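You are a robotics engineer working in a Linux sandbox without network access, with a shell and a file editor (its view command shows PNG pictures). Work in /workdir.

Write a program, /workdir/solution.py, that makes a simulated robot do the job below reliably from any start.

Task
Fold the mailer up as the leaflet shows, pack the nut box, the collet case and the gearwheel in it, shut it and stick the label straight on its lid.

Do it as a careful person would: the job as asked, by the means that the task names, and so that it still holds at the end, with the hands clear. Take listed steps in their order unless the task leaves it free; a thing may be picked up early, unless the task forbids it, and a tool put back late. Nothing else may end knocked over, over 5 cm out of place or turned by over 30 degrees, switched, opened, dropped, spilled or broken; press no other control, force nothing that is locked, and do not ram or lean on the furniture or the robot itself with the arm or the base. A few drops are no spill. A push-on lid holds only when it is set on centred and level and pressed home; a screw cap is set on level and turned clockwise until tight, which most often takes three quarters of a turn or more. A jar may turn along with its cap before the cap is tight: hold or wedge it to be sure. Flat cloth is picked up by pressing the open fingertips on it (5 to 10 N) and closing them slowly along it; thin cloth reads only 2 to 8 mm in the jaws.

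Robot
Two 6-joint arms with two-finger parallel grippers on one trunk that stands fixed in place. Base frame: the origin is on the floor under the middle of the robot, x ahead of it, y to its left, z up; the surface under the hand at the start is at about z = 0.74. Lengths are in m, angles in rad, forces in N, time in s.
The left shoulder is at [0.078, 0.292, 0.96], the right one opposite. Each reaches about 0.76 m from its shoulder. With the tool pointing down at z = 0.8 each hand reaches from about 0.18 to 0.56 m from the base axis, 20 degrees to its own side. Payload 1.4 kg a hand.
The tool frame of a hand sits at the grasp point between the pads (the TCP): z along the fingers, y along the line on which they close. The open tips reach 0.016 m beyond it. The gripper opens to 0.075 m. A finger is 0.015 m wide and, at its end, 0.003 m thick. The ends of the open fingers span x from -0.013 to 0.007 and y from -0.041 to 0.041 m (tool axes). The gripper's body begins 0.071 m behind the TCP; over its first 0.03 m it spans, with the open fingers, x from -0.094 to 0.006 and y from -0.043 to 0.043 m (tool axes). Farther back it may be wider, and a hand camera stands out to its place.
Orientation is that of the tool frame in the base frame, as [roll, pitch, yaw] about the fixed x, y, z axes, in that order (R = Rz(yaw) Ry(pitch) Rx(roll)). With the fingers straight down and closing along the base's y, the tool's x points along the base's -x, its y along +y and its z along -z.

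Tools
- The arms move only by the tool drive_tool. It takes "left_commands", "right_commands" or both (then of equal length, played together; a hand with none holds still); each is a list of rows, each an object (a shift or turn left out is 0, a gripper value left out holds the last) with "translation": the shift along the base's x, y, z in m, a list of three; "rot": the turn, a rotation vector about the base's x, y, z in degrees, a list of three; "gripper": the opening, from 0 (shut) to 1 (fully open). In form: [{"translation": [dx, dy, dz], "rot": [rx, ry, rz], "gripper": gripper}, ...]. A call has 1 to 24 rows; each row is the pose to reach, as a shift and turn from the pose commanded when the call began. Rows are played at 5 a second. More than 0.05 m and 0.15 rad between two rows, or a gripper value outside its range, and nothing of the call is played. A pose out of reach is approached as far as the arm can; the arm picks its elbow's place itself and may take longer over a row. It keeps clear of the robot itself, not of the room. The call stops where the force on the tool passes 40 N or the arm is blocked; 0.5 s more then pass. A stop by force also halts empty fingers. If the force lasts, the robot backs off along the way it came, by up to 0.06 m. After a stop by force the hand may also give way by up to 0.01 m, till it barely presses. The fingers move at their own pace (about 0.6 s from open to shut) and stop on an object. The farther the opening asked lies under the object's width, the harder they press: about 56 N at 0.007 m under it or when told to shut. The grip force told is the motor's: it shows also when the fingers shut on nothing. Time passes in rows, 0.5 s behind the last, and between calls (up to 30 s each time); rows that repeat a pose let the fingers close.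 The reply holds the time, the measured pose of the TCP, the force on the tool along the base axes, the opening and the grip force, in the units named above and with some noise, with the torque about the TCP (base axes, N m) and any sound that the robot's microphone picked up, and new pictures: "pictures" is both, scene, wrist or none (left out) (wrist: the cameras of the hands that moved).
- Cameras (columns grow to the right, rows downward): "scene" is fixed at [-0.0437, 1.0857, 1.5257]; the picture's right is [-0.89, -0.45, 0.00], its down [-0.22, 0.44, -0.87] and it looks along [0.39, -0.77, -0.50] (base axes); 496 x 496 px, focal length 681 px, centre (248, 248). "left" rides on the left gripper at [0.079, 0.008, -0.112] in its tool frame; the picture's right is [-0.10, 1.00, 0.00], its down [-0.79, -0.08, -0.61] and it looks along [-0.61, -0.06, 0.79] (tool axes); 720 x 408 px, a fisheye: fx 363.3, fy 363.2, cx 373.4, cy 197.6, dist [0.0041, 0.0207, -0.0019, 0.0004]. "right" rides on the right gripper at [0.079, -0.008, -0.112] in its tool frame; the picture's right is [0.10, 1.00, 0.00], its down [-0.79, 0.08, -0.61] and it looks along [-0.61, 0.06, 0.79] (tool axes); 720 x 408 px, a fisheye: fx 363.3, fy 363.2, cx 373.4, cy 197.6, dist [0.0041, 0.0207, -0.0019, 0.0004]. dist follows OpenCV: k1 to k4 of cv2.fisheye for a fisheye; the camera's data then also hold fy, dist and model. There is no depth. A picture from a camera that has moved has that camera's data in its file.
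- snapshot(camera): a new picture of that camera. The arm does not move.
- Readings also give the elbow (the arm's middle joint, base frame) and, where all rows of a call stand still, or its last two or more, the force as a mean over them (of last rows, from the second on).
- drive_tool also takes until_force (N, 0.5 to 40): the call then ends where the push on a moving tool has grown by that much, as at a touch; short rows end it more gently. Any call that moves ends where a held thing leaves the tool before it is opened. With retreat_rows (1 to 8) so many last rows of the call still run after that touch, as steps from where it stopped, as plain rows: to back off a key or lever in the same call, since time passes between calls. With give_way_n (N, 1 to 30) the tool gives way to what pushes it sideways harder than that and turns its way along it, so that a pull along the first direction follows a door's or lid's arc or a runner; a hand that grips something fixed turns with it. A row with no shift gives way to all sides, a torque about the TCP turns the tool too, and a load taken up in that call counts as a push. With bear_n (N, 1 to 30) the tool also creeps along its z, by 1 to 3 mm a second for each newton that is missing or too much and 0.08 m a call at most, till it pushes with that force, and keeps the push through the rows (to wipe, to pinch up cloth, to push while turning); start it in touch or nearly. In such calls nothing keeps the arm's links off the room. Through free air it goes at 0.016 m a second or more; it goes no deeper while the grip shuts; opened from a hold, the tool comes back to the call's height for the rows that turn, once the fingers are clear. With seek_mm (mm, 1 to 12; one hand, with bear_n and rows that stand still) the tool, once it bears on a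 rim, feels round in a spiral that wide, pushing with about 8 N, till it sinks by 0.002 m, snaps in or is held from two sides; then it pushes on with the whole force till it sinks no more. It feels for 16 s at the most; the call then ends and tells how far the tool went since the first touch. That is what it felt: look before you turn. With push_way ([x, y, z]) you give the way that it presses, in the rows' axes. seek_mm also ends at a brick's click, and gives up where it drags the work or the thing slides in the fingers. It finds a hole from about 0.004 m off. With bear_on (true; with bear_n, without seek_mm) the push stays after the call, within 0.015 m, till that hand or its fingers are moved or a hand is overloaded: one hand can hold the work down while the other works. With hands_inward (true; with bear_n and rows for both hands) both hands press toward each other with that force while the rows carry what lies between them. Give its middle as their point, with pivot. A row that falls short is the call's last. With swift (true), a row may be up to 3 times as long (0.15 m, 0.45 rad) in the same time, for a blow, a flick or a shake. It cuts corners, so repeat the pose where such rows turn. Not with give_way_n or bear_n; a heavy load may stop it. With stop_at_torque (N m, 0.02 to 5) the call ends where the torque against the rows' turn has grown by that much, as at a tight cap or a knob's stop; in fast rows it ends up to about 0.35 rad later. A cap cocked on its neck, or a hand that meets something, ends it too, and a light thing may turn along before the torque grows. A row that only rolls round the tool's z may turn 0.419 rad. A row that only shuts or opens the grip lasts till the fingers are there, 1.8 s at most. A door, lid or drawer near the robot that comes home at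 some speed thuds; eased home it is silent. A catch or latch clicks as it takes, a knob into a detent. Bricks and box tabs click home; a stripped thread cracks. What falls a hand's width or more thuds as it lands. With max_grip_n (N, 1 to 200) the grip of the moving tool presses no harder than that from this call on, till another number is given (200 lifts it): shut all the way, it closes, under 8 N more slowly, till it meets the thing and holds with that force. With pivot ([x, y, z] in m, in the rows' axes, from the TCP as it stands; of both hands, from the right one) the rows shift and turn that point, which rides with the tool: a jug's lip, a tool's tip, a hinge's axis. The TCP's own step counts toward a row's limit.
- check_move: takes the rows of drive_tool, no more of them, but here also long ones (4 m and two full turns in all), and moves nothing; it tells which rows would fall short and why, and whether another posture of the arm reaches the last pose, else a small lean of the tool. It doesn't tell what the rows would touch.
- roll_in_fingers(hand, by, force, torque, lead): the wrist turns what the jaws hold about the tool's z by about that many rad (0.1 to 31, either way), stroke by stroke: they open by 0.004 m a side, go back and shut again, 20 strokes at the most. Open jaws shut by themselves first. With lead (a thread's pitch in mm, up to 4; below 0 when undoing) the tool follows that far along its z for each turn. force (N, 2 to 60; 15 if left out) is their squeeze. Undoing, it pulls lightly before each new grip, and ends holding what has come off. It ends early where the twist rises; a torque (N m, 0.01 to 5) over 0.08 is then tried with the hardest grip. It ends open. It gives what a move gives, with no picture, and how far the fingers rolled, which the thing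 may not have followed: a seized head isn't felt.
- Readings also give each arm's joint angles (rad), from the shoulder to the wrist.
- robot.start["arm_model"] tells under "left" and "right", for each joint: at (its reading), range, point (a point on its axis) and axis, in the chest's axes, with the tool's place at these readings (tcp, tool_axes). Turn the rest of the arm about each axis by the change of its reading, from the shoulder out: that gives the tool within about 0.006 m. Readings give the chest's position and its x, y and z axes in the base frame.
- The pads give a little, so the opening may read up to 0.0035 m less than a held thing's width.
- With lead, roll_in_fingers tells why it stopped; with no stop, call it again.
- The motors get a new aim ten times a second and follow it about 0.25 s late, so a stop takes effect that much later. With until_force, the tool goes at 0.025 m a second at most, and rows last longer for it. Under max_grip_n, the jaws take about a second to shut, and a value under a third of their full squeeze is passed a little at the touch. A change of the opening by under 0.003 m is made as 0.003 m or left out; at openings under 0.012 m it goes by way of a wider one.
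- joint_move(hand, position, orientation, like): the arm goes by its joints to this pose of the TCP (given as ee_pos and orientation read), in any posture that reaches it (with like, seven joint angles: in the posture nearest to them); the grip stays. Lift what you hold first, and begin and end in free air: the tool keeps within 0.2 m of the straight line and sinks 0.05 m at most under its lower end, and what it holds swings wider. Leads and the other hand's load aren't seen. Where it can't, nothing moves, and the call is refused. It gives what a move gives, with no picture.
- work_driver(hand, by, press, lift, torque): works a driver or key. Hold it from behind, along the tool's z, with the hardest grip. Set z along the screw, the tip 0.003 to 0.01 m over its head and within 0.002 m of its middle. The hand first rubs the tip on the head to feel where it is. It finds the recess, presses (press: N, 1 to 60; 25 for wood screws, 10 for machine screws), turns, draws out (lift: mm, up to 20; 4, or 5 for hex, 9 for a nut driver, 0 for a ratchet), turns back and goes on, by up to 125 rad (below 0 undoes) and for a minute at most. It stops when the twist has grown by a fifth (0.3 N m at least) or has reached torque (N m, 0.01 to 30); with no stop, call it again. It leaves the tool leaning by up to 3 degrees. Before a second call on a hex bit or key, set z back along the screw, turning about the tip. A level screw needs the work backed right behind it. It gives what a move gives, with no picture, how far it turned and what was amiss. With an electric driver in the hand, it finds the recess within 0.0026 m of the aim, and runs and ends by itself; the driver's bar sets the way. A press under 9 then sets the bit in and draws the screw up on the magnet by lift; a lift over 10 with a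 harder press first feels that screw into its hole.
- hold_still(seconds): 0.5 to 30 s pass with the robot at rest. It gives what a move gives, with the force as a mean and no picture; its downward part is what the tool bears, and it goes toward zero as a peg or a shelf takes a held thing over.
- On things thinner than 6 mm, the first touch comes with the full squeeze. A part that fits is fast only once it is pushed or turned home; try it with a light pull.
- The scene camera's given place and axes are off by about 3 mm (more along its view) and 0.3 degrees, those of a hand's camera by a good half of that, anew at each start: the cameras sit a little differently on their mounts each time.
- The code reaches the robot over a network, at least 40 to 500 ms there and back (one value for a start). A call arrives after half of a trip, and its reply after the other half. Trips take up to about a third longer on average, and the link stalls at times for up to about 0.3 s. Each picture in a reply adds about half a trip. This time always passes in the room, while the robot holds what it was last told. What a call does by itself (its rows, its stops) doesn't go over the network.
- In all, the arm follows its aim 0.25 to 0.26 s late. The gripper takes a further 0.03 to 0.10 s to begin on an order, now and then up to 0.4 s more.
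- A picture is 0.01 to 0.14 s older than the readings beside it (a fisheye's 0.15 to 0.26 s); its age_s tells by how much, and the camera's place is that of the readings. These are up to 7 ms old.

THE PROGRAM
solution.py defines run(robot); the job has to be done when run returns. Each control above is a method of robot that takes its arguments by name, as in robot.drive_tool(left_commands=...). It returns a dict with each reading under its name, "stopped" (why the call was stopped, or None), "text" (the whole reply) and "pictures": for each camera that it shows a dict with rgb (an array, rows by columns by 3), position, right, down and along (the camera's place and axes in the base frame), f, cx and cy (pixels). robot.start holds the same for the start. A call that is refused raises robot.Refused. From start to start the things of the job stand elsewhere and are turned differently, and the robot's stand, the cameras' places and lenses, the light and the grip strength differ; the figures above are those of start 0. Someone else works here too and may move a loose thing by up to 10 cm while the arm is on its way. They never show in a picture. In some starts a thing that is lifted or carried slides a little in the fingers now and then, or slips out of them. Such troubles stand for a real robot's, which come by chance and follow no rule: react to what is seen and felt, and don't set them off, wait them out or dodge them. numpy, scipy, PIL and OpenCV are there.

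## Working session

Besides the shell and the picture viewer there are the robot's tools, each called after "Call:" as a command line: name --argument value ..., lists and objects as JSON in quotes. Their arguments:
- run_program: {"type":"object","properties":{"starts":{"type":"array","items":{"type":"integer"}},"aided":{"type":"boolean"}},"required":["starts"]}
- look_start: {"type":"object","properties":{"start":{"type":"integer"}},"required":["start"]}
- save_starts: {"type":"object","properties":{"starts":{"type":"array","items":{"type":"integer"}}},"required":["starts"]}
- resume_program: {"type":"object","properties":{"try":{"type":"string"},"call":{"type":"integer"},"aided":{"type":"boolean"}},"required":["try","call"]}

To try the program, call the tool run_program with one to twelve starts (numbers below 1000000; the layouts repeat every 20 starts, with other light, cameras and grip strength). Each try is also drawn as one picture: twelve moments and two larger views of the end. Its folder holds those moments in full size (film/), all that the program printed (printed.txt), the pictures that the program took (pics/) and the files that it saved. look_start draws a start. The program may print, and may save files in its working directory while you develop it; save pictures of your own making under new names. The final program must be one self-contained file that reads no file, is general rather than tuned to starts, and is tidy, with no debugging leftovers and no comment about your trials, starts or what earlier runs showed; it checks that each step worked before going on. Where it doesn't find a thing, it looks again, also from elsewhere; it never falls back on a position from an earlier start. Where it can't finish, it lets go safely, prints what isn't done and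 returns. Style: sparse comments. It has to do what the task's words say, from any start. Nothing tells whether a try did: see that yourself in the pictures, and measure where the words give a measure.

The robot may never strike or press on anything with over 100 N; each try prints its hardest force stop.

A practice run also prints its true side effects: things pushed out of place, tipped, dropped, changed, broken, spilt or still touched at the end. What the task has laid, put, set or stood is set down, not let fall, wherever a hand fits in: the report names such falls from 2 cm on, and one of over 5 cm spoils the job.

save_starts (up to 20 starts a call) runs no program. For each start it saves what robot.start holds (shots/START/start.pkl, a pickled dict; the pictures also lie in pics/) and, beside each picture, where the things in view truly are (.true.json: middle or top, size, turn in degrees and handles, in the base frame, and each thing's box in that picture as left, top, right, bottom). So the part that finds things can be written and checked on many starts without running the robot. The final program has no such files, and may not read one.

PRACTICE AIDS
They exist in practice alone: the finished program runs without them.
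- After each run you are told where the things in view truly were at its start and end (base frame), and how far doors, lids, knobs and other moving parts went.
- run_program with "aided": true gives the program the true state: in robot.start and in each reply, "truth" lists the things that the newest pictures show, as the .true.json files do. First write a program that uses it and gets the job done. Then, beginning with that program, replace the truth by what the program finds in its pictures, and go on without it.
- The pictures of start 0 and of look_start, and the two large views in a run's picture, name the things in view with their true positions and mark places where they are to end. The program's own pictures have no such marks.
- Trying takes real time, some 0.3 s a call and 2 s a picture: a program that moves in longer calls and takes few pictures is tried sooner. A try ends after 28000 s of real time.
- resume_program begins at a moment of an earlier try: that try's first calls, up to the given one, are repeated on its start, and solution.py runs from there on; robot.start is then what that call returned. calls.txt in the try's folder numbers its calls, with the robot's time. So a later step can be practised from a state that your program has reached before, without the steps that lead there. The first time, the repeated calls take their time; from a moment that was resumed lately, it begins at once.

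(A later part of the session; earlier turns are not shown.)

```bash
cd /workdir/sol; cat p2.py
```

```text
# ---------------------------------------------------------------- pictures

TABLE_TINT = np.array([-0.43, 0, -0.19])


def small_move(v):
    return pose(v[:3], rotv(v[3:]))


def twist(axis, point):
    return np.r_[np.cross(point, axis), axis]


def twists_of(T):
    """Shifts along and turns about the axes of a frame."""
    return [np.r_[a, 0, 0, 0] for a in T[:3, :3].T] + [twist(a, T[:3, 3]) for a in T[:3, :3].T]


def sample(image, uv):
    uv = uv.astype(np.float32)
    return cv2.remap(image, uv[..., 0], uv[..., 1], cv2.INTER_LINEAR)


def climb(score, start, steps, halvings):
    """Pattern search for the best score."""
    x, steps = np.array(start, float), np.array(steps, float)
    best = score(x)
    for _ in range(halvings + 1):
        for _ in range(8):
            before = best
            for i in np.flatnonzero(steps):
                for sign in (1, -1):
                    trial = x.copy()
                    trial[i] += sign * steps[i]
                    value = score(trial)
                    if value > best:
                        x, best = trial, value
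                        break
            if best == before:
                break
        steps /= 2
    return x, best


class View:
    """A picture from a hand camera, with its colour cast taken out and the hands masked."""

    def __init__(self, arm, picture):
        self.arm, self.q, self.reading, self.opening = arm, arm.q, arm.reading, arm.opening
        self.focal, self.centre = np.array([picture['f'], picture['fy']]), np.array([picture['cx'], picture['cy']])
        self.lens = np.r_[picture['dist'][::-1], 1]
        axes = Rotation.from_matrix(np.transpose([picture['right'], picture['down'], picture['along']])).as_matrix()
        self.mount = inv(arm.reading) @ pose(1e3 * np.array(picture['position']), axes)
        self.slip = np.zeros(6)
        self.place()
        log = np.log(cv2.GaussianBlur(picture['rgb'].astype(np.float32), (0, 0), 0.8) + 4)
        tint = (log - log[..., 1:2])[::4, ::4]
        table = (np.abs(tint - TABLE_TINT).max(2) < 0.17) & (log[::4, ::4, 1] > 3.9)
        if table.sum() > 300:
            arm.cast = np.median(tint[table], 0) - TABLE_TINT + np.percentile(log[::4, ::4, 1][table], 70)
        log -= np.float32(arm.cast)
        self.light, self.red, self.blue = log.mean(2), log[..., 0] - log[..., 1], log[..., 2] - log[..., 1]
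        self.card = np.clip(np.minimum((self.red - self.blue - 0.17) / 0.15, (self.red + 0.13) / 0.12), -1, 1)
        solid = lambda mask, size: cv2.morphologyEx(np.uint8(mask), cv2.MORPH_OPEN, np.ones((size, size))) > 0
        self.free = np.float32(~solid((self.light < -0.55) & (np.abs(self.red) < 0.16) & (np.abs(self.blue) < 0.2), 5))
        for hand, margin in ((arm, 1.5), (arm.other, 6)):
            self.mask_hand(hand, margin)
        red, blue = cv2.blur(self.red, (5, 5)), cv2.blur(self.blue, (5, 5))
        brown = (self.card > -0.5) & ((red < np.interp(self.light, [-1, -0.5], [0, 0.04])) | (blue > -0.8 * red))
        self.clear = self.free * ~solid(brown, 7)
        card = self.card * self.clear - 0.5 * (self.free - self.clear)
        self.coarse = cv2.resize(card, None, fx=1 / 3, fy=1 / 3, interpolation=cv2.INTER_AREA)

    def place(self):
        self.camera = (self.arm.corrected(self.q, self.reading) @ self.mount
                       @ small_move(self.arm.errors[17:]) @ small_move(self.slip))

    def mask_hand(self, hand, margin):
        corners = np.vstack([np.eye(3), -np.eye(3)]) @ self.camera[:3, :3].T
        for part in hand_parts(hand.opening):
            part = part[:12] if hand is self.arm else part[:14]
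            P = (apply(hand.pose(), part[:, :3])[:, None] + (part[:, 3, None, None] + margin) * corners).reshape(-1, 3)
            P = P[apply(inv(self.camera), P)[:, 2] > 10]
            if len(P) > 2:
                cv2.fillConvexPoly(self.free, cv2.convexHull(np.int32(self.project(P))), 0)

    def project(self, P):
        Y = (P - self.camera[:3, 3]) @ self.camera[:3, :3]
        r = np.hypot(Y[..., 0], Y[..., 1]) + 1e-9
        t = np.minimum(np.arctan2(r, Y[..., 2]), 1.6)
        return self.centre + self.focal * Y[..., :2] * (t * np.polyval(self.lens, t * t) / r)[..., None]

    def rays(self, uv):
        xy = (uv - self.centre) / self.focal
        t = r = np.linalg.norm(xy, axis=-1, keepdims=True) + 1e-9
        for _ in range(5):
            t = r / np.polyval(self.lens, t * t)
        return np.concatenate([np.sin(t) * xy / r, np.cos(t)], -1) @ self.camera[:3, :3].T

    def at_height(self, uv, z):
        rays = self.rays(uv)
        return self.camera[:3, 3] + rays * (z - self.camera[2, 3]) / np.minimum(rays[..., 2:], -1e-3)

    def across(self, P, along, outward):
        """For points on edges: their pixels, the edges' normals there, and how twists shift the edges."""
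        uv = self.project(P)
        J = np.stack([self.project(P + 0.01 * e) - uv for e in np.eye(3)], 2) / 0.01
        n = np.einsum('nij,nj->ni', J, along)[:, ::-1] * [1, -1]
        n /= np.linalg.norm(n, axis=1, keepdims=True) + 1e-9
        g = np.einsum('ni,nij->nj', n, J)
        sign = np.where((g * outward).sum(1, keepdims=True) < 0, -1, 1)
        return uv, n * sign, np.c_[g, np.cross(P, g)] * sign

    def profiles(self, image, uv, normals, reach):
        return sample(image, uv[:, None] + np.arange(-reach - 3, reach + 3.1, 0.5)[:, None] * normals[:, None])


def strongest(steps, reach):
    """Where along each profile the step is largest, near ones preferred; also its size and index."""
    places = np.arange(-reach, reach + 0.1, 0.5)
    k = (steps * (1 - 0.4 * (places / reach) ** 2)).argmax(1)
    size = steps[np.arange(len(k)), k]
    weight = np.maximum(steps - 0.6 * size[:, None], 0) * (np.abs(places - places[k, None]) < 2.1) + 1e-9
    return (weight * places).sum(1) / weight.sum(1), size, k


def falls(profiles):
    return (profiles[:, 2:-10] + profiles[:, 4:-8] - profiles[:, 8:-4] - profiles[:, 10:-2]) / 2


# ---------------------------------------------------------------- following the mailer

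def edge_samples():
    found = []
    for index, (*_, outline) in enumerate(PANELS.values()):
        turning = np.sign(cv2.contourArea(outline, True))
        for a, b in zip(outline, np.roll(outline, -1, 0)):
            length = np.linalg.norm(b - a)
            t = (b - a) / length
            for u in np.linspace(3, length - 3, int(length / 5.5)) if length > 11 else ():
                found.append([index, *(a + u * t), CARD / 2, *t, 0, turning * t[1], -turning * t[0], 0])
    found = np.array(found)
    return found[:, 0].astype(int), found[:, 1:4], found[:, 4:7], found[:, 7:]


def panel_map():
    image = np.full((600, 600), -1, np.int16)
    for index, (*_, outline) in enumerate(PANELS.values()):
        cv2.fillPoly(image, [np.int32((outline[:, ::-1] + 300) * 8)], index, shift=3)
    return image


def carries(hinge, name):
    return name is not None and (name == hinge or carries(hinge, PANELS[name][0]))


EDGE_PANEL, EDGE_POINT, EDGE_ALONG, EDGE_OUT = edge_samples()
PANEL_MAP = panel_map()
CARRIED = np.array([[True] * 3 + [carries(hinge, name) for hinge in HINGES] for name in PANELS])
OUTLINES = [np.vstack([np.linspace([*a, CARD / 2], [*b, CARD / 2], 1 + int(np.linalg.norm(b - a) / 30), False)
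                       for a, b in zip(outline, np.roll(outline, -1, 0))]) for *_, outline in PANELS.values()]
SLIP_DOUBT = np.r_[[0.7] * 3, [0.002] * 3]
# The outline of a finger's end as its camera sees it: point, direction and outward side.
FINGER_EDGES = np.array([(x, 0.2, 16, 1, 0, 0, 0, -1, 0) for x in (1, -1, -3, -5)]
                        + [(4, 6.87 - 0.185 * z, z, 0, -0.18, 1, 0, 1, 0) for z in (14, 12, 10, 8)]
                        + [(4, y, 18.3, 0, 1, 0, 0, 0, 1) for y in (1.8, 2.1, 2.4)])


def first_hit(T, origin, rays):
    """Distance to and index of the first panel on each ray."""
    o = np.einsum('kji,kj->ki', T[:, :3, :3], origin - T[:, :3, 3])
    d = rays @ T[:, :3, :3]
    t = (CARD / 2 - o[:, None, 2]) / (d[..., 2] + 1e-12)
    cell = np.clip(o[:, None, :2] + t[..., None] * d[..., :2] + 300.5, 0, 599).astype(int)
    t[(PANEL_MAP[cell[..., 0], cell[..., 1]] != np.arange(len(T))[:, None]) | (t < 0)] = np.inf
    return t.min(0), t.argmin(0)


class Tracker:
    """A Kalman filter over the mailer's place, its folds and the errors of both arms."""
    SHAPE = 3 + len(HINGES)

    def __init__(self, arms):
        self.doubt = np.diag(np.r_[300, 300, 90, [0.3] * len(HINGES), ARM_DOUBT, ARM_DOUBT] ** 2)
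        self.state = np.zeros(len(self.doubt))
        self.slots = dict(zip(arms, np.arange(self.SHAPE, len(self.state)).reshape(2, -1)))
        for arm, slots in self.slots.items():
            arm.errors = self.state[slots[0]:slots[-1] + 1]

    @property
    def frame(self):
        return on_table(*self.state[:3])

    @property
    def folds(self):
        return dict(zip(HINGES, self.state[3:].tolist()))

    def reset(self, index, value, doubt):
        self.state[index] = value
        self.doubt[index] = self.doubt[:, index] = 0
        self.doubt[index, index] = doubt ** 2

    def expect(self, hinge, angle, doubt):
        self.reset(3 + HINGES.index(hinge), angle, doubt)

    def doubt_of(self, hinge):
        return np.diag(self.doubt)[3 + HINGES.index(hinge)] ** 0.5

    def expect_at(self, frame, mm, degrees):
        for index, (value, doubt) in enumerate(((frame[0, 3], mm), (frame[1, 3], mm), (heading(frame), degrees))):
            self.reset(index, value, doubt)

    def unsettle(self, mm, degrees, folds):
        drift = np.r_[mm, mm, degrees, [folds] * len(HINGES), np.tile(np.r_[[0.001] * 6, [0] * 17], 2)]
        self.doubt += np.diag(drift ** 2)

    @staticmethod
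    def panels(shape):
        return np.array(list(unfold(on_table(*shape[:3]), dict(zip(HINGES, shape[3:]))).values()))

    def cover(self, views, shape):
        """How well the mailer in this shape covers what looks like card."""
        P = np.vstack([apply(T, outline) for T, outline in zip(self.panels(shape), OUTLINES)])
        total, ends = 0, np.cumsum([len(outline) for outline in OUTLINES])[:-1]
        for view in views:
            image = np.zeros(view.coarse.shape, np.uint8)
            for polygon in np.split(np.int32((view.project(P) - 1) / 3 * 16), ends):
                cv2.fillPoly(image, [polygon], 1, shift=4)
            total += view.coarse[image > 0].sum()
        return total

    def search(self, views, wide):
        """A rough shape from the covered area alone."""
        prior, doubt = self.state[:self.SHAPE].copy(), np.sqrt(np.diag(self.doubt))[:self.SHAPE]
        doubt[:3] = np.maximum(doubt[:3], [60, 60, 20] if wide else 0)
        score = lambda shape: self.cover(views, shape) - 6 * np.log1p(((shape - prior) / doubt) ** 2 / 2).sum()
        shape, loose = prior.copy(), 3 + np.flatnonzero(doubt[3:] > 6)
        place = np.r_[np.minimum(doubt[:3], [32, 32, 8]), np.zeros(len(HINGES))]
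        for _ in range(2):
            if doubt[0] > 2:
                shape = climb(score, shape, place, 1 + int(math.log2(place[0] / 2)))[0]
            for i in loose:
                trials = np.tile(shape, (25, 1))
                trials[:, i] = np.clip(prior[i] + np.linspace(-3, 3, 25) * doubt[i], -20, 150)
                shape = max([shape, *trials], key=score)
        return shape

    def measure(self, view, reach):
        """Offsets of the seen edges from the expected ones, their weights, and how the state moves them."""
        T, eye = self.panels(self.state[:self.SHAPE]), view.camera[:3, 3]
        R = T[EDGE_PANEL, :3, :3]
        P, along, out = (np.einsum('nij,nj->ni', R, v) for v in (EDGE_POINT, EDGE_ALONG, EDGE_OUT))
        P += T[EDGE_PANEL, :3, 3]
        distance = np.linalg.norm(P - eye, axis=1)
        sight = (P - eye) / distance[:, None]
        facing, side = (R[:, :, 2] * sight).sum(1), (out * sight).sum(1)
        uv, n, _ = view.across(P, along, out)
        seen = (sample(view.clear, uv[None])[0] > 0.99) & (first_hit(T, eye, sight)[0] > distance - 6)
        rim = P - (np.sign(facing) * np.clip(side / 0.05, -1, 1))[:, None] * R[:, :, 2] * CARD / 2
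        behind, which = first_hit(T, eye, view.rays(view.project(rim) + 3 * n))
        outer = np.isinf(behind)
        seen &= outer | (behind > distance + 8) | (np.abs((T[which, :3, 2] * R[:, :, 2]).sum(1)) < 0.8)
        seen &= np.abs((along * sight).sum(1)) < 0.95
        if not seen.any():
            return np.zeros(0), np.zeros(0), np.zeros((0, len(self.state) + 6)), np.zeros(0, bool)
        outer = outer[seen]
        uv, n, rows = view.across(np.where(outer[:, None], rim[seen], P[seen]), along[seen], out[seen])

        card, clear = (view.profiles(image, uv, n, reach) for image in (view.card, view.clear))
        usable = np.minimum(clear[:, :-12], clear[:, 12:]) > 0.99
        offset, size, _ = strongest(falls(card) * usable, reach)
        light = view.profiles(view.light, uv, n, reach)
        contrast = np.abs(falls(light))
        inner_offset, inner_size, _ = strongest(contrast * usable * (np.minimum(card[:, :-12], card[:, 12:]) > 0), reach)
        offset = np.where(outer, offset, inner_offset)
        weight = np.where(outer, size > 0.8, 0.25 * (inner_size > 0.15))

        shape = [np.r_[1, 0, 0, 0, 0, 0], np.r_[0, 1, 0, 0, 0, 0], twist(UP, T[0, :3, 3]) * math.radians(1)]
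        shape += [twist(F[:3, :3] @ PANELS[name][2], apply(F, PANELS[name][1])) * math.radians(1)
                  for name, F in zip(HINGES, T[1:])]
        arm = view.arm
        points, axes, _ = arm.chain(view.q + arm.offsets(view.q))
        joints = np.c_[np.cross(points, axes), axes]
        errors = np.vstack([joints, joints * (view.q - arm.q0)[:, None], twists_of(pose(arm.points[0]))[:5],
                            twists_of(view.camera)])
        J = np.zeros((len(uv), len(self.state) + 6))
        J[:, :self.SHAPE] = rows @ np.transpose(shape) * CARRIED[EDGE_PANEL[seen]]
        J[:, self.slots[arm]] = -rows @ errors.T
        J[:, -6:] = -rows @ errors[-6:].T
        return offset, weight, J, outer & usable[:, usable.shape[1] // 2] & ((weight > 0) | (light[:, -4] > -0.55))

    def refine(self, views, shape):
        """Fit edges, beginning from a rough shape. Returns the share of the outline that fits and the new doubt."""
        n = len(self.state)
        prior = np.r_[self.state, np.zeros(6 * len(views))]
        known = np.diag(np.r_[np.zeros(n), np.tile(SLIP_DOUBT ** -2, len(views))])
        known[:n, :n] = np.linalg.inv(self.doubt)
        x = np.r_[shape, self.state[self.SHAPE:], np.concatenate([view.slip for view in views])]
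        for reach in (14, 10, 7, 5, 4, 3):
            self.adopt(views, x)
            offset, weight, parts, outer = zip(*(self.measure(view, reach) for view in views))
            J = np.vstack([np.c_[part[:, :n], np.kron(np.eye(len(views))[i], part[:, n:])] for i, part in enumerate(parts)])
            offset, weight, outer = map(np.concatenate, (offset, weight, outer))
            step = np.zeros(len(x))
            for _ in range(4):
                w = weight / (1 + ((offset - J @ step) / (0.3 * reach)) ** 2) ** 2 / (0.5 * reach) ** 2
                H = known + J.T @ (J * w[:, None])
                step = np.linalg.solve(H, J.T @ (w * offset) + known @ (prior - x))
            x = x + step
        self.adopt(views, x)
        good = (weight > 0) & (np.abs(offset - J @ step) < 2)
        return (good & outer).sum() / (outer.sum() + 10), np.linalg.inv(H)[:n, :n]

    def adopt(self, views, x):
        self.state[:] = x[:len(self.state)]
        for view, slip in zip(views, x[len(self.state):].reshape(-1, 6)):
            view.slip = slip
            view.place()

    def observe(self, views):
        """Update the state from pictures; False if the mailer cannot be made out in them."""
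        before, doubt, slips = self.state.copy(), self.doubt.copy(), [view.slip for view in views]
        for wide in (False, True):
            shape = self.search(views, wide)
            if wide:
                self.unsettle(60, 20, 4)
            self.fit, fitted = self.refine(views, shape)
            if self.fit > 0.6:
                self.doubt = fitted
                return True
            self.doubt = doubt.copy()
            self.adopt(views, np.concatenate([before, *slips]))
        return False

    def find_flat(self, view):
        """The place of the flat blank in a picture from an arm that is not calibrated yet."""
        v, u = np.nonzero(cv2.erode(view.coarse, np.ones((7, 7))) > 0.5)
        P = view.at_height(3.0 * np.c_[u, v], TABLE)
        P = P[(np.abs(P[:, 0] - 450) < 300) & (np.abs(P[:, 1]) < 500)]
        if len(P) < 200:
            return None
        score = lambda place: self.cover([view], np.r_[place, [0] * len(HINGES)])
        starts = [np.r_[np.median(P[:, :2], 0) - 50 * rz(yaw)[:2, 0], yaw] for yaw in range(-60, 61, 30)]
        return on_table(*max((climb(score, start, [32, 32, 8], 3) for start in starts), key=lambda found: found[1])[0])

    def observe_flat(self, view):
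        found = self.find_flat(view)
        if found is None:
            return False
        if self.doubt[0, 0] > 100 ** 2:
            self.expect_at(found, 99, 30)
        shift = inv(view.camera) @ self.frame @ inv(found) @ view.camera
        view.slip = np.r_[shift[:3, 3], logr(shift[:3, :3])]
        view.place()
        return self.observe([view])

    def check_mount(self, view):
        """The open fingertips show how the camera truly sits on the hand."""
        edges = np.vstack([(FINGER_EDGES + np.eye(9)[1] * view.opening / 2) * np.tile([1, s, 1], 3) for s in (1, -1)])
        slots = self.slots[view.arm][17:]
        mount, known = self.state[slots].copy(), np.linalg.inv(self.doubt[np.ix_(slots, slots)])
        for reach in (9, 6, 4, 3):
            view.camera = view.mount @ small_move(mount)
            uv, n, rows = view.across(edges[:, :3], edges[:, 3:6], edges[:, 6:])
            light = view.profiles(np.exp(view.light), uv, n, reach)
            offset, size, _ = strongest(-falls(light) * (light[:, :-12] < 0.65), reach)
            J = -rows @ np.transpose(twists_of(view.camera))
            w = (size > 0.12) / (1 + (offset / reach * 2) ** 2) / 0.8 ** 2
            H = known + J.T @ (J * w[:, None])
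            mount += np.linalg.solve(H, J.T @ (w * offset) + known @ (self.state[slots] - mount))
        self.state[slots], self.doubt[np.ix_(slots, slots)] = mount, np.linalg.inv(H)
        view.place()


# ---------------------------------------------------------------- loose things

def prism(outline, *heights):
    return np.array([(x, y, z) for x, y in outline for z in heights])


def rectangle(length, width):
    return [(a * length / 2, b * width / 2) for a in (-1, 0, 1) for b in (-1, 0, 1)]


SHAPES = {'nut box': prism(rectangle(56, 36), 0, 17), 'collet case': prism(rectangle(59, 37), 0, 10),
          'gearwheel': prism([(19 * cos(a), 19 * sin(a)) for a in range(0, 360, 20)], 8, 12),
          'label': prism(rectangle(85, 60), 0)}
ITEMS = list(SHAPES)[:3]


def colour_of(view, name):
    """How much each pixel looks like this thing, from -1 to 1; print and small parts are closed over."""
    if name == 'nut box':
        like = (view.blue - view.red - 0.65) / 0.3
    elif name == 'collet case':
        like = np.minimum(view.red + 0.15, cv2.dilate(view.red + view.blue, np.ones((11, 11))) - 0.15) / 0.1
    elif name == 'gearwheel':
        like = np.minimum(np.minimum(view.light + 0.1, view.red + 0.2) / 0.1, (0.4 - view.red + view.blue) / 0.06)
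    else:
        like = np.minimum((view.light - 0.15) / 0.15, (0.14 - np.maximum(np.abs(view.red), -view.blue)) / 0.05)
    disc = cv2.getStructuringElement(cv2.MORPH_ELLIPSE, (17, 17))
    return cv2.morphologyEx(np.clip(cv2.medianBlur(like, 3), -1, 1), cv2.MORPH_CLOSE, disc)


def fill(view, like, P):
    """The summed likeness within the outline of these points, and the outline's area."""
    hull = cv2.convexHull(np.float32(view.project(P)))[:, 0]
    low, high = np.int32(hull.min(0)) - 1, np.int32(hull.max(0)) + 3
    low, high = np.maximum(low, 0), np.minimum(high, like.shape[::-1])
    if (high <= low).any():
        return 0, 1
    mask = np.zeros(4 * (high - low)[::-1], np.uint8)
    cv2.fillConvexPoly(mask, np.int32((hull - low + 0.375) * 64), 255, shift=4)
    mask = cv2.resize(mask, tuple(high - low), interpolation=cv2.INTER_AREA)
    return (mask * like[low[1]:high[1], low[0]:high[0]]).sum() / 255, cv2.contourArea(hull)


def find_thing(view, name, height, where):
    """The pose of a thing that lies at this height and at a point that `where` accepts, or None."""
    like, shape = colour_of(view, name) * view.free, SHAPES[name]
    posed = lambda p: pose([p[0], p[1], height], rz(p[2]))
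    score = lambda p: fill(view, like, apply(posed(p), shape))[0]
    _, _, stats, centres = cv2.connectedComponentsWithStats(np.uint8(like > 0))
    best, found = 0.6, None
    for area, centre in zip(stats[1:, 4], view.at_height(centres[1:], height + shape[:, 2].mean())):
        if area < 80 or not where(centre) or not 0.4 < area / fill(view, like, apply(posed(centre), shape))[1] < 1.8:
            continue
        starts = [np.r_[centre[:2], yaw] for yaw in (range(-60, 91, 30) if name != 'gearwheel' else [0])]
        place, inside = climb(score, max(starts, key=score), [4, 4, 8 * (name != 'gearwheel')], 4)
        size = fill(view, like, apply(posed(place), shape))[1]
        spill = fill(view, np.maximum(like, 0), apply(posed(place), 1.5 * shape))[0] - inside
        if (inside - 0.5 * spill) / size > best:
            best, found = (inside - 0.5 * spill) / size, posed(place)
    return found
```

```bash
cd /workdir/sol; export OMP_NUM_THREADS=1 OPENBLAS_NUM_THREADS=1; cat rp.py; cat rv.py; python3 rp.py 105_start0 a; python3 rp.py 105_start0 c 405 470
```

```text
# rp.py RUNGLOB [a|s|c N0 N1|f]: actions / sees / calls / finds
import sys,pickle,glob,os
exec(open('/workdir/sol/p1.py').read()); np.set_printoptions(suppress=True,precision=1,linewidth=200)
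def sh(h): return h.replace('left ','L').replace('right ','R').replace('front ear','fe').replace('back ear','be').replace('outer','o').replace('inner','i').replace('wing','w').replace('top','t')
def logs(pat):
    for f in sorted(glob.glob(f'/workdir/runs/{pat}*/log.pkl'),key=lambda f:(f.split('/')[-2].split('_')[0],int(f.split('start')[-1].split('/')[0].split('_')[0])%20)): yield f.split('/')[-2],pickle.load(open(f,'rb'))
def short(t):
    a,b=t.rsplit(' @',1); b=b.split(' '); return a[:24]+('..'+a[-34:] if len(a)>60 else a[24:])+' @'+'.'.join(b[0].split('.')[-2:])+' '+b[-1]
def v(x): return '('+','.join('%.0f'%a for a in x)+')'
def seeline(e):
    d='' if e['TF'] is None else v([*(e['frame']-e['TF'])[:2,3],heading(e['frame'])-heading(e['TF'])])
    return f"n{e['n']}{e['arm'][0]}{'' if e['ok'] else ' FAIL'} {e['fit']:.2f} {d} "+' '.join(f"{sh(h)} {e['folds'][h]:.0f}/{t:.0f}" for h,t in e['tf'].items() if abs(e['folds'][h]-t)>5)
def changes(L):
    cur={}; out=[]
    for i,a in enumerate(L['acts']):
        n1=L['acts'][i+1]['n'] if i+1<len(L['acts']) else 1e9; old=dict(cur); peak={}
        for c in L['calls']:
            if a['n']<c['n']<=n1 and c['truth']:
                for t in c['truth']:
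                    k=NAMES.get(t['name'][7:])
                    if k and 'now' in t: cur[k]=t['now']; peak[k]=max(peak.get(k,-9),t['now'])
        out.append((a,n1,' '.join(f"{sh(k)}{x:.0f}"+(f"^{peak[k]:.0f}" if peak.get(k,-99)>x+8 else '') for k,x in cur.items() if abs(x-old.get(k,0))>4 or peak.get(k,-99)>max(x,old.get(k,0))+8)))
    return out
NAMES={'front wall':'front','back wall':'back','lid':'lid','tuck flap':'flap'}
for _w in('left','right'): NAMES.update({f'{_w} {a}':f'{_w} {b}' for a,b in(('front ear',)*2,('back ear',)*2,('outer wall','outer'),('wall top','top'),('inner wall','inner'),('lid wing','wing'))})
if __name__=='__main__':
  mode=(sys.argv[2:] or ['a'])[0]; n0,n1=map(int,sys.argv[3:5]) if sys.argv[3:] else (0,99999)
  for name,L in logs(sys.argv[1]):
    print('==',name,L.get('end','')[-300:],'t%.0f'%L['calls'][-1]['t'])
    if mode=='a':
        print(' | '.join(f"{a['step']}@{a['n']} {ch}"+(" !!"+short(a["trouble"]) if a['trouble'] else '') for a,_,ch in changes(L) if n0<=a['step']<=n1))
    if mode in'sS':
        o=[seeline(e) for e in L['sees'] if n0<=e['n']<=n1 and (mode=='S' or not e['ok'] or any(abs(e['folds'][h]-t)>7 for h,t in e['tf'].items()))]; print(len(L['sees']),'; '.join(o))
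    if mode=='f':
        print('; '.join(f"n{e['n']} {e['name'][:3]} "+('none' if e['T'] is None else 'untrue'+v(e['T'][:2,3]) if e['true'] is None else v([*(e['T']-e['true'])[:2,3],(heading(e['T'])-heading(e['true'])+90)%180-90][:2 if e['name'][0]=='g' else 3])) for e in L['finds'] if n0<=e['n']<=n1 and (e['T'] is not None or e['true'] is not None)))
    if mode=='c':
        for c in L['calls']:
            if n0<=c['n']<=n1:
                o=f"{c['n']} {c['t']:.0f} {'.'.join(c['where'][-2:])} {c['tool'][:4] if c['tool']!='drive_tool' else ''}"; R=c['frame'][:3,:3]
                for h in c['moved']:
                    a=c['arms'][h]; g=apply(a['goal'],a['contact']); o+=f" {h}{v(apply(inv(c['frame']),g))} lag{v((g-apply(a['pose'],a['contact']))@R)} z{apply(a['pose'],a['contact'])[2]-740:.1f} f{v(a['force']@R)} o{a['opening']:.0f}"
                tf={NAMES[t['name'][7:]]:t['now'] for t in c['truth'] or [] if t['name'][7:] in NAMES and 'now' in t}
                m=[t for t in c['truth'] or [] if t['name']=='mailer']
                if m: o+=' M'+v([1e3*m[0]['centre'][0]-c['frame'][0,3],1e3*m[0]['centre'][1]-c['frame'][1,3],m[0]['yaw']+90-heading(c['frame']),m[0].get('tilt',0)])
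                print(o,' '.join(f'{sh(k)}{x:.0f}' for k,x in tf.items() if abs(x)>3 and abs(x-90)>2.5),c['stopped'] or '',*c['heard'])
# rv.py RUN:N ... : replays looks and draws them
import sys,json,pickle,glob,time
exec(''.join(open(f'/workdir/sol/p{i}.py').read() for i in(1,2,3,4))); exec(open('/workdir/sol/wrap.py').read().split('_real_call,')[0])
_t=open('/workdir/sol/tv.py').read(); exec(_t[_t.index('def drawview'):_t.index('NAMES=')]); np.set_printoptions(suppress=True,precision=1,linewidth=200)
import rp
CACHE={}
def log(run):
    if run not in CACHE: CACHE.clear(); CACHE[run]=pickle.load(open(f'/workdir/runs/{run}/log.pkl','rb'))
    return CACHE[run]
def num(run,n):
    a=sorted({int(f.split('/')[-1].split('_')[0]) for f in glob.glob(f'/workdir/runs/{run}/pics/*.png')}); b=[c['n'] for c in log(run)['calls'] if c.get('pic',c['truth'] is not None)]
    return a[1:][b.index(n)] if len(a)-1>=len(b) else a[b.index(n)]
def picture(run,n,cam):
    n=num(run,n)
    f=f'/workdir/runs/{run}/pics/{n:03d}_{cam}'; p=json.load(open(f+'.json')); p['rgb']=cv2.imread(f+'.png')[...,::-1].copy(); return p
def restore(run,state):
    class R: start=log(run)['start']
    j=Job(R); load_job(j,state); return j
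def replay(run,e):
    j=restore(run,e['before']); v=View(getattr(j,e['arm']),picture(run,e['n'],e['arm'])); ok=j.see(v,e['flat'])
    return j,v,dict(e,ok=ok,fit=j.eye.fit,frame=j.frame,folds=j.folds)
if __name__=='__main__':
    ims=[]
    for a in sys.argv[1:]:
        run,n=a.split(':'); n=int(n); run=run if 'start' in run else run.replace('_','_start'); e=[e for e in log(run)['sees'] if e['n']==n]
        if e:
            j,v,r=replay(run,e[0]); print(run,rp.seeline(r),' '.join(f'{rp.sh(h)}{x:.0f}' for h,x in e[0]['tf'].items() if abs(x)>3)); ims.append(drawedges(j.eye,v,drawview(j.eye,v,a)))
        else:
            f=sorted(glob.glob(f'/workdir/runs/{run}/pics/{num(run,n):03d}_*.png'))[0]; im=cv2.imread(f)
            if im.shape[0]==496: im=cv2.resize(im[130:400,60:496] if len(sys.argv)<8 else im[150:360,100:470],(720,408),interpolation=cv2.INTER_CUBIC)
            cv2.putText(im,a,(4,16),0,0.55,(0,255,255),1); ims.append(im)
    if len(ims)>4: ims=[cv2.resize(i,None,fx=.7,fy=.7,interpolation=cv2.INTER_AREA) for i in ims]
    sheet(ims,2 if len(ims)<5 else 3)
== 105_start0 time at folding the left side t1301
0@0  | 2@19 front13^32 | 2@67 front88^146 Rfe-13 Lfe-13 | 3@88 Rw14^33 | 3@126 back39^78 Rw1 | 3@153 back143 Rw15 Lbe-6 | 4@174 back74^83 Rbe141 | 5@207 front83 Rfe136 Rbe84 | 6@218 Rfe80 Rt15 Ri30 | 6@234 Rt21 Ri154 | 6@254 Ro52 Rt10 Ri92 | 6@268 Rfe90 Ro90 Rbe90 | 6@282 front88 back87 Rw9 | 7@317 Rt90 Rw3 Lbe151 | 8@337 Lfe141 Lbe90 | 9@348 Lfe83 Lt15 Li33 | 9@365 Lt25 Li154 | 9@387 Lo53 Lt13 Li92 | 9@401 Lfe90 Lo90 | 9@416 Li81 | 9@462  | 9@506 
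== 105_start0 time at folding the left side t1301
405 1031 fold_side:1635.swing:1136  l(-28,153,25) lag(-1,1,-4) z28.9 f(0,-3,0) o0  
406 1032 swing:1140.follow:1091  l(-28,146,36) lag(-1,-3,-1) z37.1 f(0,-4,1) o0  
407 1034 swing:1140.follow:1091  l(-28,130,55) lag(-3,5,-4) z59.1 f(0,-3,1) o0  
408 1036 swing:1140.follow:1091  l(-28,108,68) lag(-2,1,-1) z69.0 f(-0,-2,1) o0  
409 1037 swing:1140.follow:1091  l(-28,83,48) lag(-3,-3,1) z48.0 f(-0,-1,0) o0  
410 1038 swing:1140.follow:1091  l(-28,82,48) lag(-3,-3,0) z48.2 f(-0,-2,-0) o0  
411 1038 swing:1142.wait:314 snap M(1,-2,0,0) Lt11 
412 1045 swing:1142.wait:314 hold  
413 1048 fold_side:1635.swing:1144  l(-28,156,99) lag(0,-2,3) z96.6 f(0,0,0) o0  
414 1053 look:1012.travel:974  l(-50,130,172) lag(-11,-1,25) z146.3 f(0,0,0) o0  
415 1055 look:1012.travel:974  l(-50,130,172) lag(1,-0,1) z170.5 f(0,0,0) o0  
416 1055 look:1013.snap:984 snap M(2,-2,0,0) Rw4 
417 1061 roll_over:1660.travel:974  l(-17,111,130) lag(-4,19,3) z127.7 f(0,0,0) o72  
418 1065 roll_over:1660.travel:974  l(-17,111,130) lag(0,0,2) z128.4 f(0,0,0) o72  
419 1066 fold_side:1643.roll_over:1661  l(1,94,88) lag(-1,-0,0) z88.1 f(0,0,0) o72  
420 1069 fold_side:1643.roll_over:1666  l(8,81,79) lag(1,0,3) z75.9 f(0,0,-0) o46  
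421 1072 fold_side:1643.roll_over:1666  l(8,40,67) lag(2,-4,3) z64.0 f(-0,-1,-0) o46  
422 1074 fold_side:1643.roll_over:1666  l(8,46,49) lag(2,-1,-1) z49.6 f(0,-1,-1) o37  
423 1076 fold_side:1643.roll_over:1666  l(8,56,37) lag(-2,-2,-7) z44.0 f(0,0,-0) o29  
424 1076 fold_side:1644.latch:1674  l(4,76,40) lag(-1,3,2) z38.3 f(0,0,0) o29  
425 1078 fold_side:1644.latch:1675  l(-24,80,79) lag(4,5,-6) z84.7 f(0,0,0) o29  
426 1080 fold_side:1644.latch:1676  l(-24,80,79) lag(3,4,-5) z84.4 f(0,0,0) o25  
427 1083 fold_side:1644.latch:1677  l(-24,82,71) lag(2,4,-4) z74.8 f(0,0,-4) o22  
428 1085 fold_side:1644.latch:1678  l(-24,82,70) lag(2,3,-3) z72.6 f(3,-0,-18) o21  
429 1087 fold_side:1644.latch:1679  l(-24,82,70) lag(2,1,-2) z72.2 f(3,-0,-18) o14  
430 1089 fold_side:1644.latch:1685  l(-24,82,70) lag(3,-2,0) z69.7 f(5,-0,-27) o10  
431 1092 latch:1685.wait:314 hold  
432 1094 fold_side:1644.latch:1685  l(-24,82,70) lag(2,2,0) z69.7 f(5,-0,-27) o20  
433 1096 latch:1685.wait:314 hold  
434 1098 fold_side:1644.latch:1685  l(-24,82,70) lag(2,1,1) z69.1 f(5,-0,-27) o14  
435 1100 fold_side:1644.latch:1685  l(-24,82,70) lag(3,-1,3) z66.5 f(6,-0,-30) o14  
436 1103 latch:1685.wait:314 hold  
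437 1105 fold_side:1644.latch:1685  l(-24,82,70) lag(3,-0,3) z66.6 f(6,-0,-30) o20  
438 1108 latch:1685.wait:314 hold  
439 1110 fold_side:1644.latch:1685  l(-24,82,70) lag(3,-2,3) z66.7 f(6,-0,-30) o15  
440 1111 fold_side:1644.latch:1685  l(-24,82,70) lag(3,-2,6) z64.1 f(6,0,-32) o15  
441 1114 latch:1685.wait:314 hold  
442 1116 fold_side:1644.latch:1685  l(-24,82,70) lag(4,-1,6) z63.6 f(6,0,-32) o20  
443 1118 latch:1685.wait:314 hold  
444 1121 fold_side:1644.latch:1685  l(-24,82,70) lag(3,-2,6) z64.1 f(6,0,-32) o15  
445 1122 fold_side:1644.latch:1685  l(-24,82,70) lag(4,-3,7) z63.1 f(7,-0,-34) o15  
446 1125 latch:1685.wait:314 hold  
447 1126 fold_side:1644.latch:1685  l(-24,82,70) lag(4,-2,7) z63.0 f(7,-0,-34) o20  
448 1129 latch:1685.wait:314 hold  
449 1131 fold_side:1644.latch:1685  l(-24,82,70) lag(4,-3,7) z63.2 f(7,-0,-34) o16  
450 1133 fold_side:1644.latch:1685  l(-24,82,70) lag(4,-3,7) z63.3 f(7,-0,-34) o15  
451 1136 latch:1685.wait:314 hold  
452 1137 fold_side:1644.latch:1685  l(-24,82,70) lag(4,-2,7) z62.8 f(7,-0,-34) o20  
453 1140 latch:1685.wait:314 hold  
454 1142 fold_side:1644.latch:1685  l(-24,82,70) lag(4,-3,7) z63.0 f(7,-0,-34) o16  
455 1144 fold_side:1644.latch:1690  l(-24,82,76) lag(-2,-1,2) z74.2 f(0,0,0) o9  stopped in row 4 (left hand): the held thing left the tool; the commanded pose is now the measured one
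456 1146 fold_side:1644.latch:1690  l(-24,82,76) lag(1,0,2) z74.4 f(0,0,0) o11 r(-28,-79,68) lag(2,2,-1) z68.5 f(2,-0,-20) o9  
457 1148 fold_side:1644.latch:1691  l(-24,82,76) lag(0,1,1) z75.0 f(0,0,0) o30  
458 1149 fold_side:1644.latch:1692  l(-50,82,140) lag(0,3,0) z140.1 f(0,0,0) o30  
459 1150 travel:970.get_in_step:384 join  
460 1155 look:1012.travel:974  l(-50,130,172) lag(1,1,4) z167.9 f(0,0,0) o0  
461 1156 look:1012.travel:974  l(-50,130,172) lag(1,1,3) z168.7 f(0,0,0) o0  
462 1156 look:1013.snap:984 snap M(3,-3,0,0) Rw7 Li81 
463 1162 roll_over:1660.travel:974  l(-17,110,132) lag(-3,19,2) z129.6 f(0,0,0) o72  
464 1166 roll_over:1660.travel:974  l(-17,110,132) lag(0,1,2) z129.9 f(0,0,0) o72  
465 1167 fold_side:1643.roll_over:1661  l(1,94,89) lag(1,-1,2) z87.8 f(0,0,0) o72  
466 1170 fold_side:1643.roll_over:1666  l(8,80,80) lag(2,-1,4) z76.7 f(0,0,-0) o47  
467 1173 fold_side:1643.roll_over:1666  l(8,40,68) lag(4,-4,4) z64.5 f(-0,-1,-0) o47  
468 1175 fold_side:1643.roll_over:1666  l(8,46,49) lag(3,-1,0) z48.5 f(-0,-1,-1) o39  
469 1177 fold_side:1643.roll_over:1666  l(8,56,37) lag(0,-1,-2) z39.1 f(0,0,-0) o29  
470 1178 fold_side:1644.latch:1674  l(4,76,40) lag(1,2,2) z37.8 f(0,0,0) o29  
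```

```bash
cd /workdir/sol; export OMP_NUM_THREADS=1 OPENBLAS_NUM_THREADS=1; python3 rp.py 105_start0 c 283 317 | cut -c1-170; python3 rp.py 105_start9 c 455 489 | cut -c1-170; ls /workdir/runs/105_start0 /workdir/runs/105_start0/film
```

```text
== 105_start0 time at folding the left side t1301
283 726 stand_wall:1612.travel:974  r(102,-146,98) lag(67,-11,-77) z175.2 f(0,0,0) o0  
284 731 stand_wall:1612.travel:974  r(102,-146,98) lag(-1,7,-22) z120.3 f(0,0,0) o0  
285 732 stand_wall:1612.travel:974  r(102,-146,98) lag(-1,1,-3) z101.1 f(0,0,0) o0  
286 733 fold_side:1639.stand_wall:1613  r(102,-96,88) lag(0,-2,-4) z91.9 f(0,0,0) o0  
287 737 fold_side:1639.stand_wall:1614  r(48,-90,98) lag(-8,2,3) z94.9 f(-2,-0,0) o0  
288 738 fold_side:1639.stand_wall:1615  r(102,-146,98) lag(2,1,-0) z98.2 f(0,0,0) o0  
289 744 stand_wall:1612.travel:974  r(-79,-120,40) lag(-96,35,-72) z112.0 f(0,0,0) o0  
290 749 stand_wall:1612.travel:974  r(-79,-120,40) lag(-0,30,-55) z94.5 f(0,0,0) o0  
291 752 stand_wall:1612.travel:974  r(-79,-120,40) lag(-2,-2,-3) z42.4 f(0,0,0) o0  
292 754 fold_side:1639.stand_wall:1613  r(-79,-70,30) lag(-1,-0,-2) z31.7 f(0,0,0) o0  
293 756 fold_side:1639.stand_wall:1614  r(-56,-70,34) lag(13,3,5) z29.2 f(2,0,0) o0  
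294 757 fold_side:1639.stand_wall:1615  r(-79,-120,40) lag(0,-2,-1) z40.3 f(0,0,0) o0  
295 763 roll_over:1660.travel:974  r(-17,-113,132) lag(2,-1,-1) z132.7 f(0,0,0) o73  
296 764 fold_side:1643.roll_over:1661  r(1,-96,90) lag(3,-1,-1) z90.7 f(0,0,0) o73  
297 766 fold_side:1643.roll_over:1666  r(8,-83,81) lag(1,1,1) z79.6 f(0,0,-0) o49  
298 770 fold_side:1643.roll_over:1666  r(8,-40,69) lag(2,3,2) z66.7 f(0,1,-0) o48  
299 772 fold_side:1643.roll_over:1666  r(8,-46,49) lag(2,1,-1) z49.5 f(0,1,-1) o38  
300 774 fold_side:1643.roll_over:1666  r(8,-56,37) lag(-1,3,-3) z39.8 f(0,0,-0) o29  
301 775 fold_side:1644.latch:1674  r(4,-76,40) lag(1,-3,1) z38.5 f(0,0,0) o29  
302 777 fold_side:1644.latch:1675  r(-24,-80,79) lag(6,-5,-5) z84.0 f(0,0,0) o29  
303 778 fold_side:1644.latch:1676  r(-24,-80,79) lag(5,-4,-4) z83.3 f(0,0,0) o25  
304 781 fold_side:1644.latch:1677  r(-24,-82,71) lag(3,-5,-6) z76.7 f(0,0,-4) o21  stopped in row 9 (right hand): the held thing left the tool; the commanded pose is now 
305 783 fold_side:1644.latch:1677  l(-8,55,9) lag(3,-8,5) z3.1 f(0,0,-20) o1 r(-24,-82,71) lag(3,-4,-4) z75.2 f(0,0,-4) o21  
306 785 fold_side:1644.latch:1678  r(-24,-82,70) lag(4,-3,-4) z74.1 f(3,0,-18) o20  
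307 788 fold_side:1644.latch:1679  r(-24,-82,70) lag(4,0,-3) z72.8 f(3,0,-18) o9  
308 789 fold_side:1644.latch:1685  r(-24,-82,70) lag(5,1,2) z68.0 f(5,-0,-27) o9  
309 792 latch:1685.wait:314 hold  
310 794 fold_side:1644.latch:1685  r(-24,-82,70) lag(4,-3,1) z68.9 f(5,-0,-27) o20   heard: click
311 795 fold_side:1644.latch:1690  r(-24,-82,76) lag(1,-0,1) z74.6 f(0,0,0) o20  
312 797 fold_side:1644.latch:1691  r(-24,-82,76) lag(1,0,1) z74.7 f(0,0,0) o30  
313 798 fold_side:1644.latch:1692  r(-50,-82,140) lag(0,2,2) z138.4 f(0,0,0) o30  
314 799 travel:970.get_in_step:384 join  
315 804 look:1012.travel:974  r(-50,-130,172) lag(-15,-18,19) z153.0 f(0,0,0) o0  
316 807 look:1012.travel:974  r(-50,-130,172) lag(1,-0,1) z171.0 f(0,0,0) o0  
317 807 look:1013.snap:984 snap M(4,-2,2,0) Lfe-13 Lbe-6 back87 Rw9 
== 105_start9 last t1197
455 1125 look:1012.travel:974  l(-50,130,172) lag(0,-0,-0) z172.0 f(0,0,0) o0  
456 1125 look:1013.snap:984 snap M(3,5,1,0) Rw8 
457 1131 roll_over:1660.travel:974  l(-17,118,135) lag(-4,22,4) z130.7 f(0,0,0) o72  
458 1134 roll_over:1660.travel:974  l(-17,118,135) lag(0,1,2) z133.1 f(0,0,0) o72  
459 1136 fold_side:1643.roll_over:1661  l(1,101,93) lag(1,-2,-1) z94.0 f(0,0,0) o72  
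460 1138 fold_side:1643.roll_over:1666  l(8,87,84) lag(0,-2,3) z81.3 f(0,0,-0) o49  
461 1141 fold_side:1643.roll_over:1666  l(8,39,73) lag(1,-4,4) z69.4 f(-0,-1,-0) o49  
462 1144 fold_side:1643.roll_over:1666  l(8,46,49) lag(1,-1,-1) z50.0 f(-0,-1,-1) o38  
463 1145 fold_side:1643.roll_over:1666  l(8,56,37) lag(-2,-2,-3) z40.1 f(0,0,-0) o28  
464 1147 fold_side:1644.latch:1674  l(4,76,40) lag(0,4,2) z38.4 f(0,0,0) o30  
465 1149 fold_side:1644.latch:1675  l(-24,80,79) lag(4,5,-7) z85.6 f(0,0,0) o30  
466 1151 fold_side:1644.latch:1676  l(-24,80,79) lag(3,4,-7) z86.2 f(0,0,0) o27  
467 1154 fold_side:1644.latch:1677  l(-24,82,71) lag(1,5,-6) z77.2 f(0,0,-4) o26  
468 1155 fold_side:1644.latch:1678  l(-24,82,70) lag(-0,3,-6) z76.4 f(3,0,-18) o20  stopped in row 5 (left hand): the held thing left the tool; the commanded pose is now 
469 1157 fold_side:1644.latch:1678  l(-24,82,70) lag(-0,2,-2) z72.5 f(3,0,-18) o19 r(-30,-78,68) lag(0,4,0) z68.0 f(2,-0,-20) o9  
470 1160 fold_side:1644.latch:1679  l(-24,82,70) lag(-2,1,-5) z75.5 f(3,0,-18) o13  stopped in row 7 (left hand): the held thing left the tool; the commanded pose is now 
471 1161 fold_side:1644.latch:1679  l(-24,82,70) lag(-4,-1,-5) z75.5 f(3,0,-18) o10 r(-30,-78,68) lag(-5,1,-4) z71.9 f(2,-0,-20) o9  stopped in row 2 (left hand): the hel
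472 1163 fold_side:1644.latch:1679  l(-24,82,70) lag(-3,-2,-1) z71.3 f(3,0,-18) o9 r(-30,-78,68) lag(-2,2,-0) z68.2 f(2,-0,-20) o9  
473 1164 fold_side:1644.latch:1685  l(-24,82,70) lag(-1,-4,1) z68.7 f(5,0,-27) o9  
474 1167 latch:1685.wait:314 hold  
475 1169 fold_side:1644.latch:1685  l(-24,82,70) lag(-2,0,2) z68.5 f(5,0,-27) o20  
476 1171 latch:1685.wait:314 hold  
477 1174 fold_side:1644.latch:1685  l(-24,82,70) lag(-3,-3,1) z69.3 f(5,0,-27) o9  
478 1176 fold_side:1644.latch:1685  l(-24,82,70) lag(-1,-5,5) z65.0 f(6,0,-30) o9  
479 1178 latch:1685.wait:314 hold  
480 1180 fold_side:1644.latch:1685  l(-24,82,70) lag(-1,-1,5) z65.5 f(6,0,-30) o20  
481 1182 latch:1685.wait:314 hold  
482 1185 fold_side:1644.latch:1685  l(-24,82,70) lag(-1,-5,5) z64.9 f(6,0,-30) o11  
483 1187 fold_side:1644.latch:1685  l(-24,82,70) lag(-1,-4,6) z63.5 f(6,0,-32) o13   heard: click
484 1188 fold_side:1644.latch:1690  l(-24,82,76) lag(-2,-0,4) z72.0 f(0,0,0) o10  
485 1190 fold_side:1644.latch:1691  l(-24,82,76) lag(-1,-2,4) z71.8 f(0,0,0) o30  
486 1191 fold_side:1644.latch:1692  l(-50,82,140) lag(1,-0,3) z137.0 f(0,0,0) o30  
487 1192 travel:970.get_in_step:384 join  
488 1197 look:1012.travel:974  l(-50,130,172) lag(-0,-0,2) z169.5 f(0,0,0) o0  
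489 1197 look:1013.snap:984 snap M(8,7,1,0) Rw9 Lt86 Li93 
/workdir/runs/105_start0:
calls.txt
film
film.png
log.pkl
pics
printed.txt
solution.py

/workdir/runs/105_start0/film:
00_0s.png
01_52s.png
02_112s.png
03_176s.png
04_274s.png
05_401s.png
06_584s.png
07_670s.png
08_783s.png
09_918s.png
10_1094s.png
11_1301s.png
```

```bash
cd /workdir/sol; export OMP_NUM_THREADS=1 OPENBLAS_NUM_THREADS=1; python3 rv.py 105_0:416 105_0:462; ls /workdir/dev | head -80
```

```text
105_start0 n416l 0.94 (-2,3,-0) Li 99/92 Ro90 Ri89 Rt92 Rfe90 back88 Rw4 front89 Li92
105_start0 n462l 0.93 (-1,4,-0) Li 95/81 Ro90 Ri89 Rt92 Rfe90 back88 Rw7 front89 Li81
an1.py
an10.py
an11.py
an12.py
an13.py
an14.py
an15.py
an16.py
an17.py
an18.py
an19.py
an2.py
an20.py
an21.py
an22.py
an23.py
an24.py
an25.py
an3.py
an4.py
an5.py
an6.py
an7.py
an8.py
an9.py
arm.py
base0.py
base1.py
box.py
cam.py
clear.py
cp.py
e1.py
e10.py
e11.py
e12.py
e13.py
e14.py
e15.py
e16.py
e17.py
e18.py
e19.py
e2.py
e20.py
e21.py
e22.py
e3.py
e4.py
e5.py
e6.py
e7.py
e8.py
e9.py
flat.py
kin.py
lay.py
lib0.py
m.py
mk
ops.py
ops2.py
ops3.py
ops4.py
ops5.py
ops6.py
ops_old.py
pr
srch.py
tools.py
```

View /workdir/v/a.png

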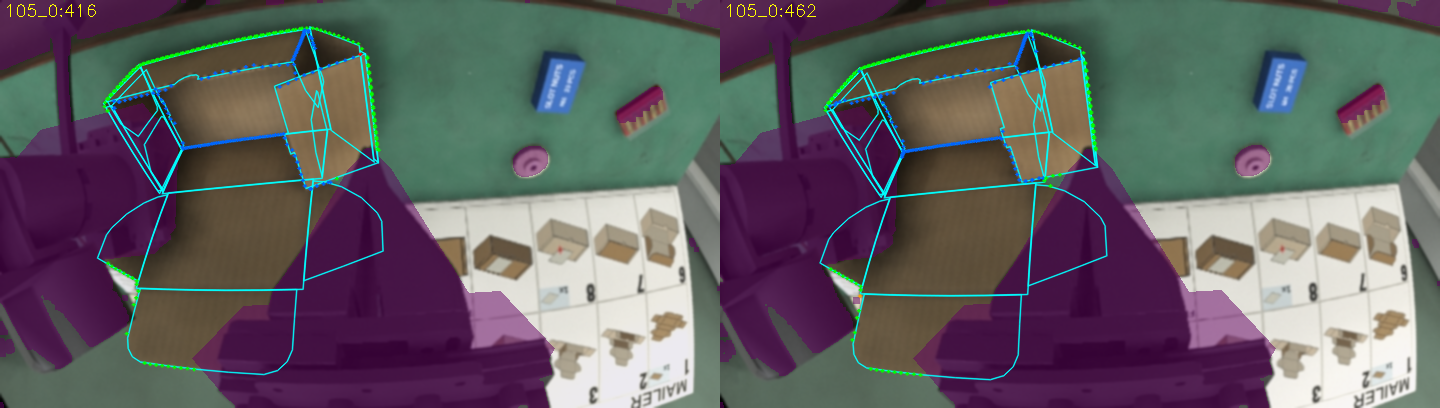

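```bash
cd /workdir/runs/105_start0; python3 -c "
import cv2,numpy as np
a=cv2.imread('film/10_1094s.png');b=cv2.imread('film/11_1301s.png');print(a.shape)
cv2.imwrite('/workdir/v/b.png',np.hstack([cv2.resize(i,None,fx=1.5,fy=1.5,interpolation=cv2.INTER_CUBIC) for i in(a,b)]))"; cat printed.txt | tail -20; sed -n 1,3p calls.txt; ls pics | tail -30
```

```text
(400, 640, 3)
time at folding the left side t1301 troubles 0
1 0.1 s snapshot
2 0.6 s snapshot
3 2.8 s drive_tool
385_left.json
385_left.png
390_scene.json
390_scene.png
396_left.json
396_left.png
404_scene.json
404_scene.png
409_left.json
409_left.png
411_left.json
411_left.png
413_left.json
413_left.png
431_scene.json
431_scene.png
436_left.json
436_left.png
445_scene.json
445_scene.png
450_left.json
450_left.png
460_scene.json
460_scene.png
465_left.json
465_left.png
513_left.json
513_left.png
558_left.json
558_left.png
```

```bash
cd /workdir/runs/105_start0; python3 -c "
import cv2,numpy as np
a=cv2.imread('film/10_1094s.png');b=cv2.imread('film/08_783s.png');print(a.shape)
cv2.imwrite('/workdir/v/b.png',np.hstack([cv2.resize(i[100:330,170:470],None,fx=2.6,fy=2.6,interpolation=cv2.INTER_CUBIC) for i in(a,b)]))"; grep -n "def latch\|def tab\|def roll\|def press_home\|def click" /workdir/dev/*.py
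```

```text
(400, 640, 3)
/workdir/dev/ops3.py:87:def roll_over(j,h):
/workdir/dev/ops3.py:111:def latch(j,h):
/workdir/dev/ops4.py:31:def latch(j,h):
```

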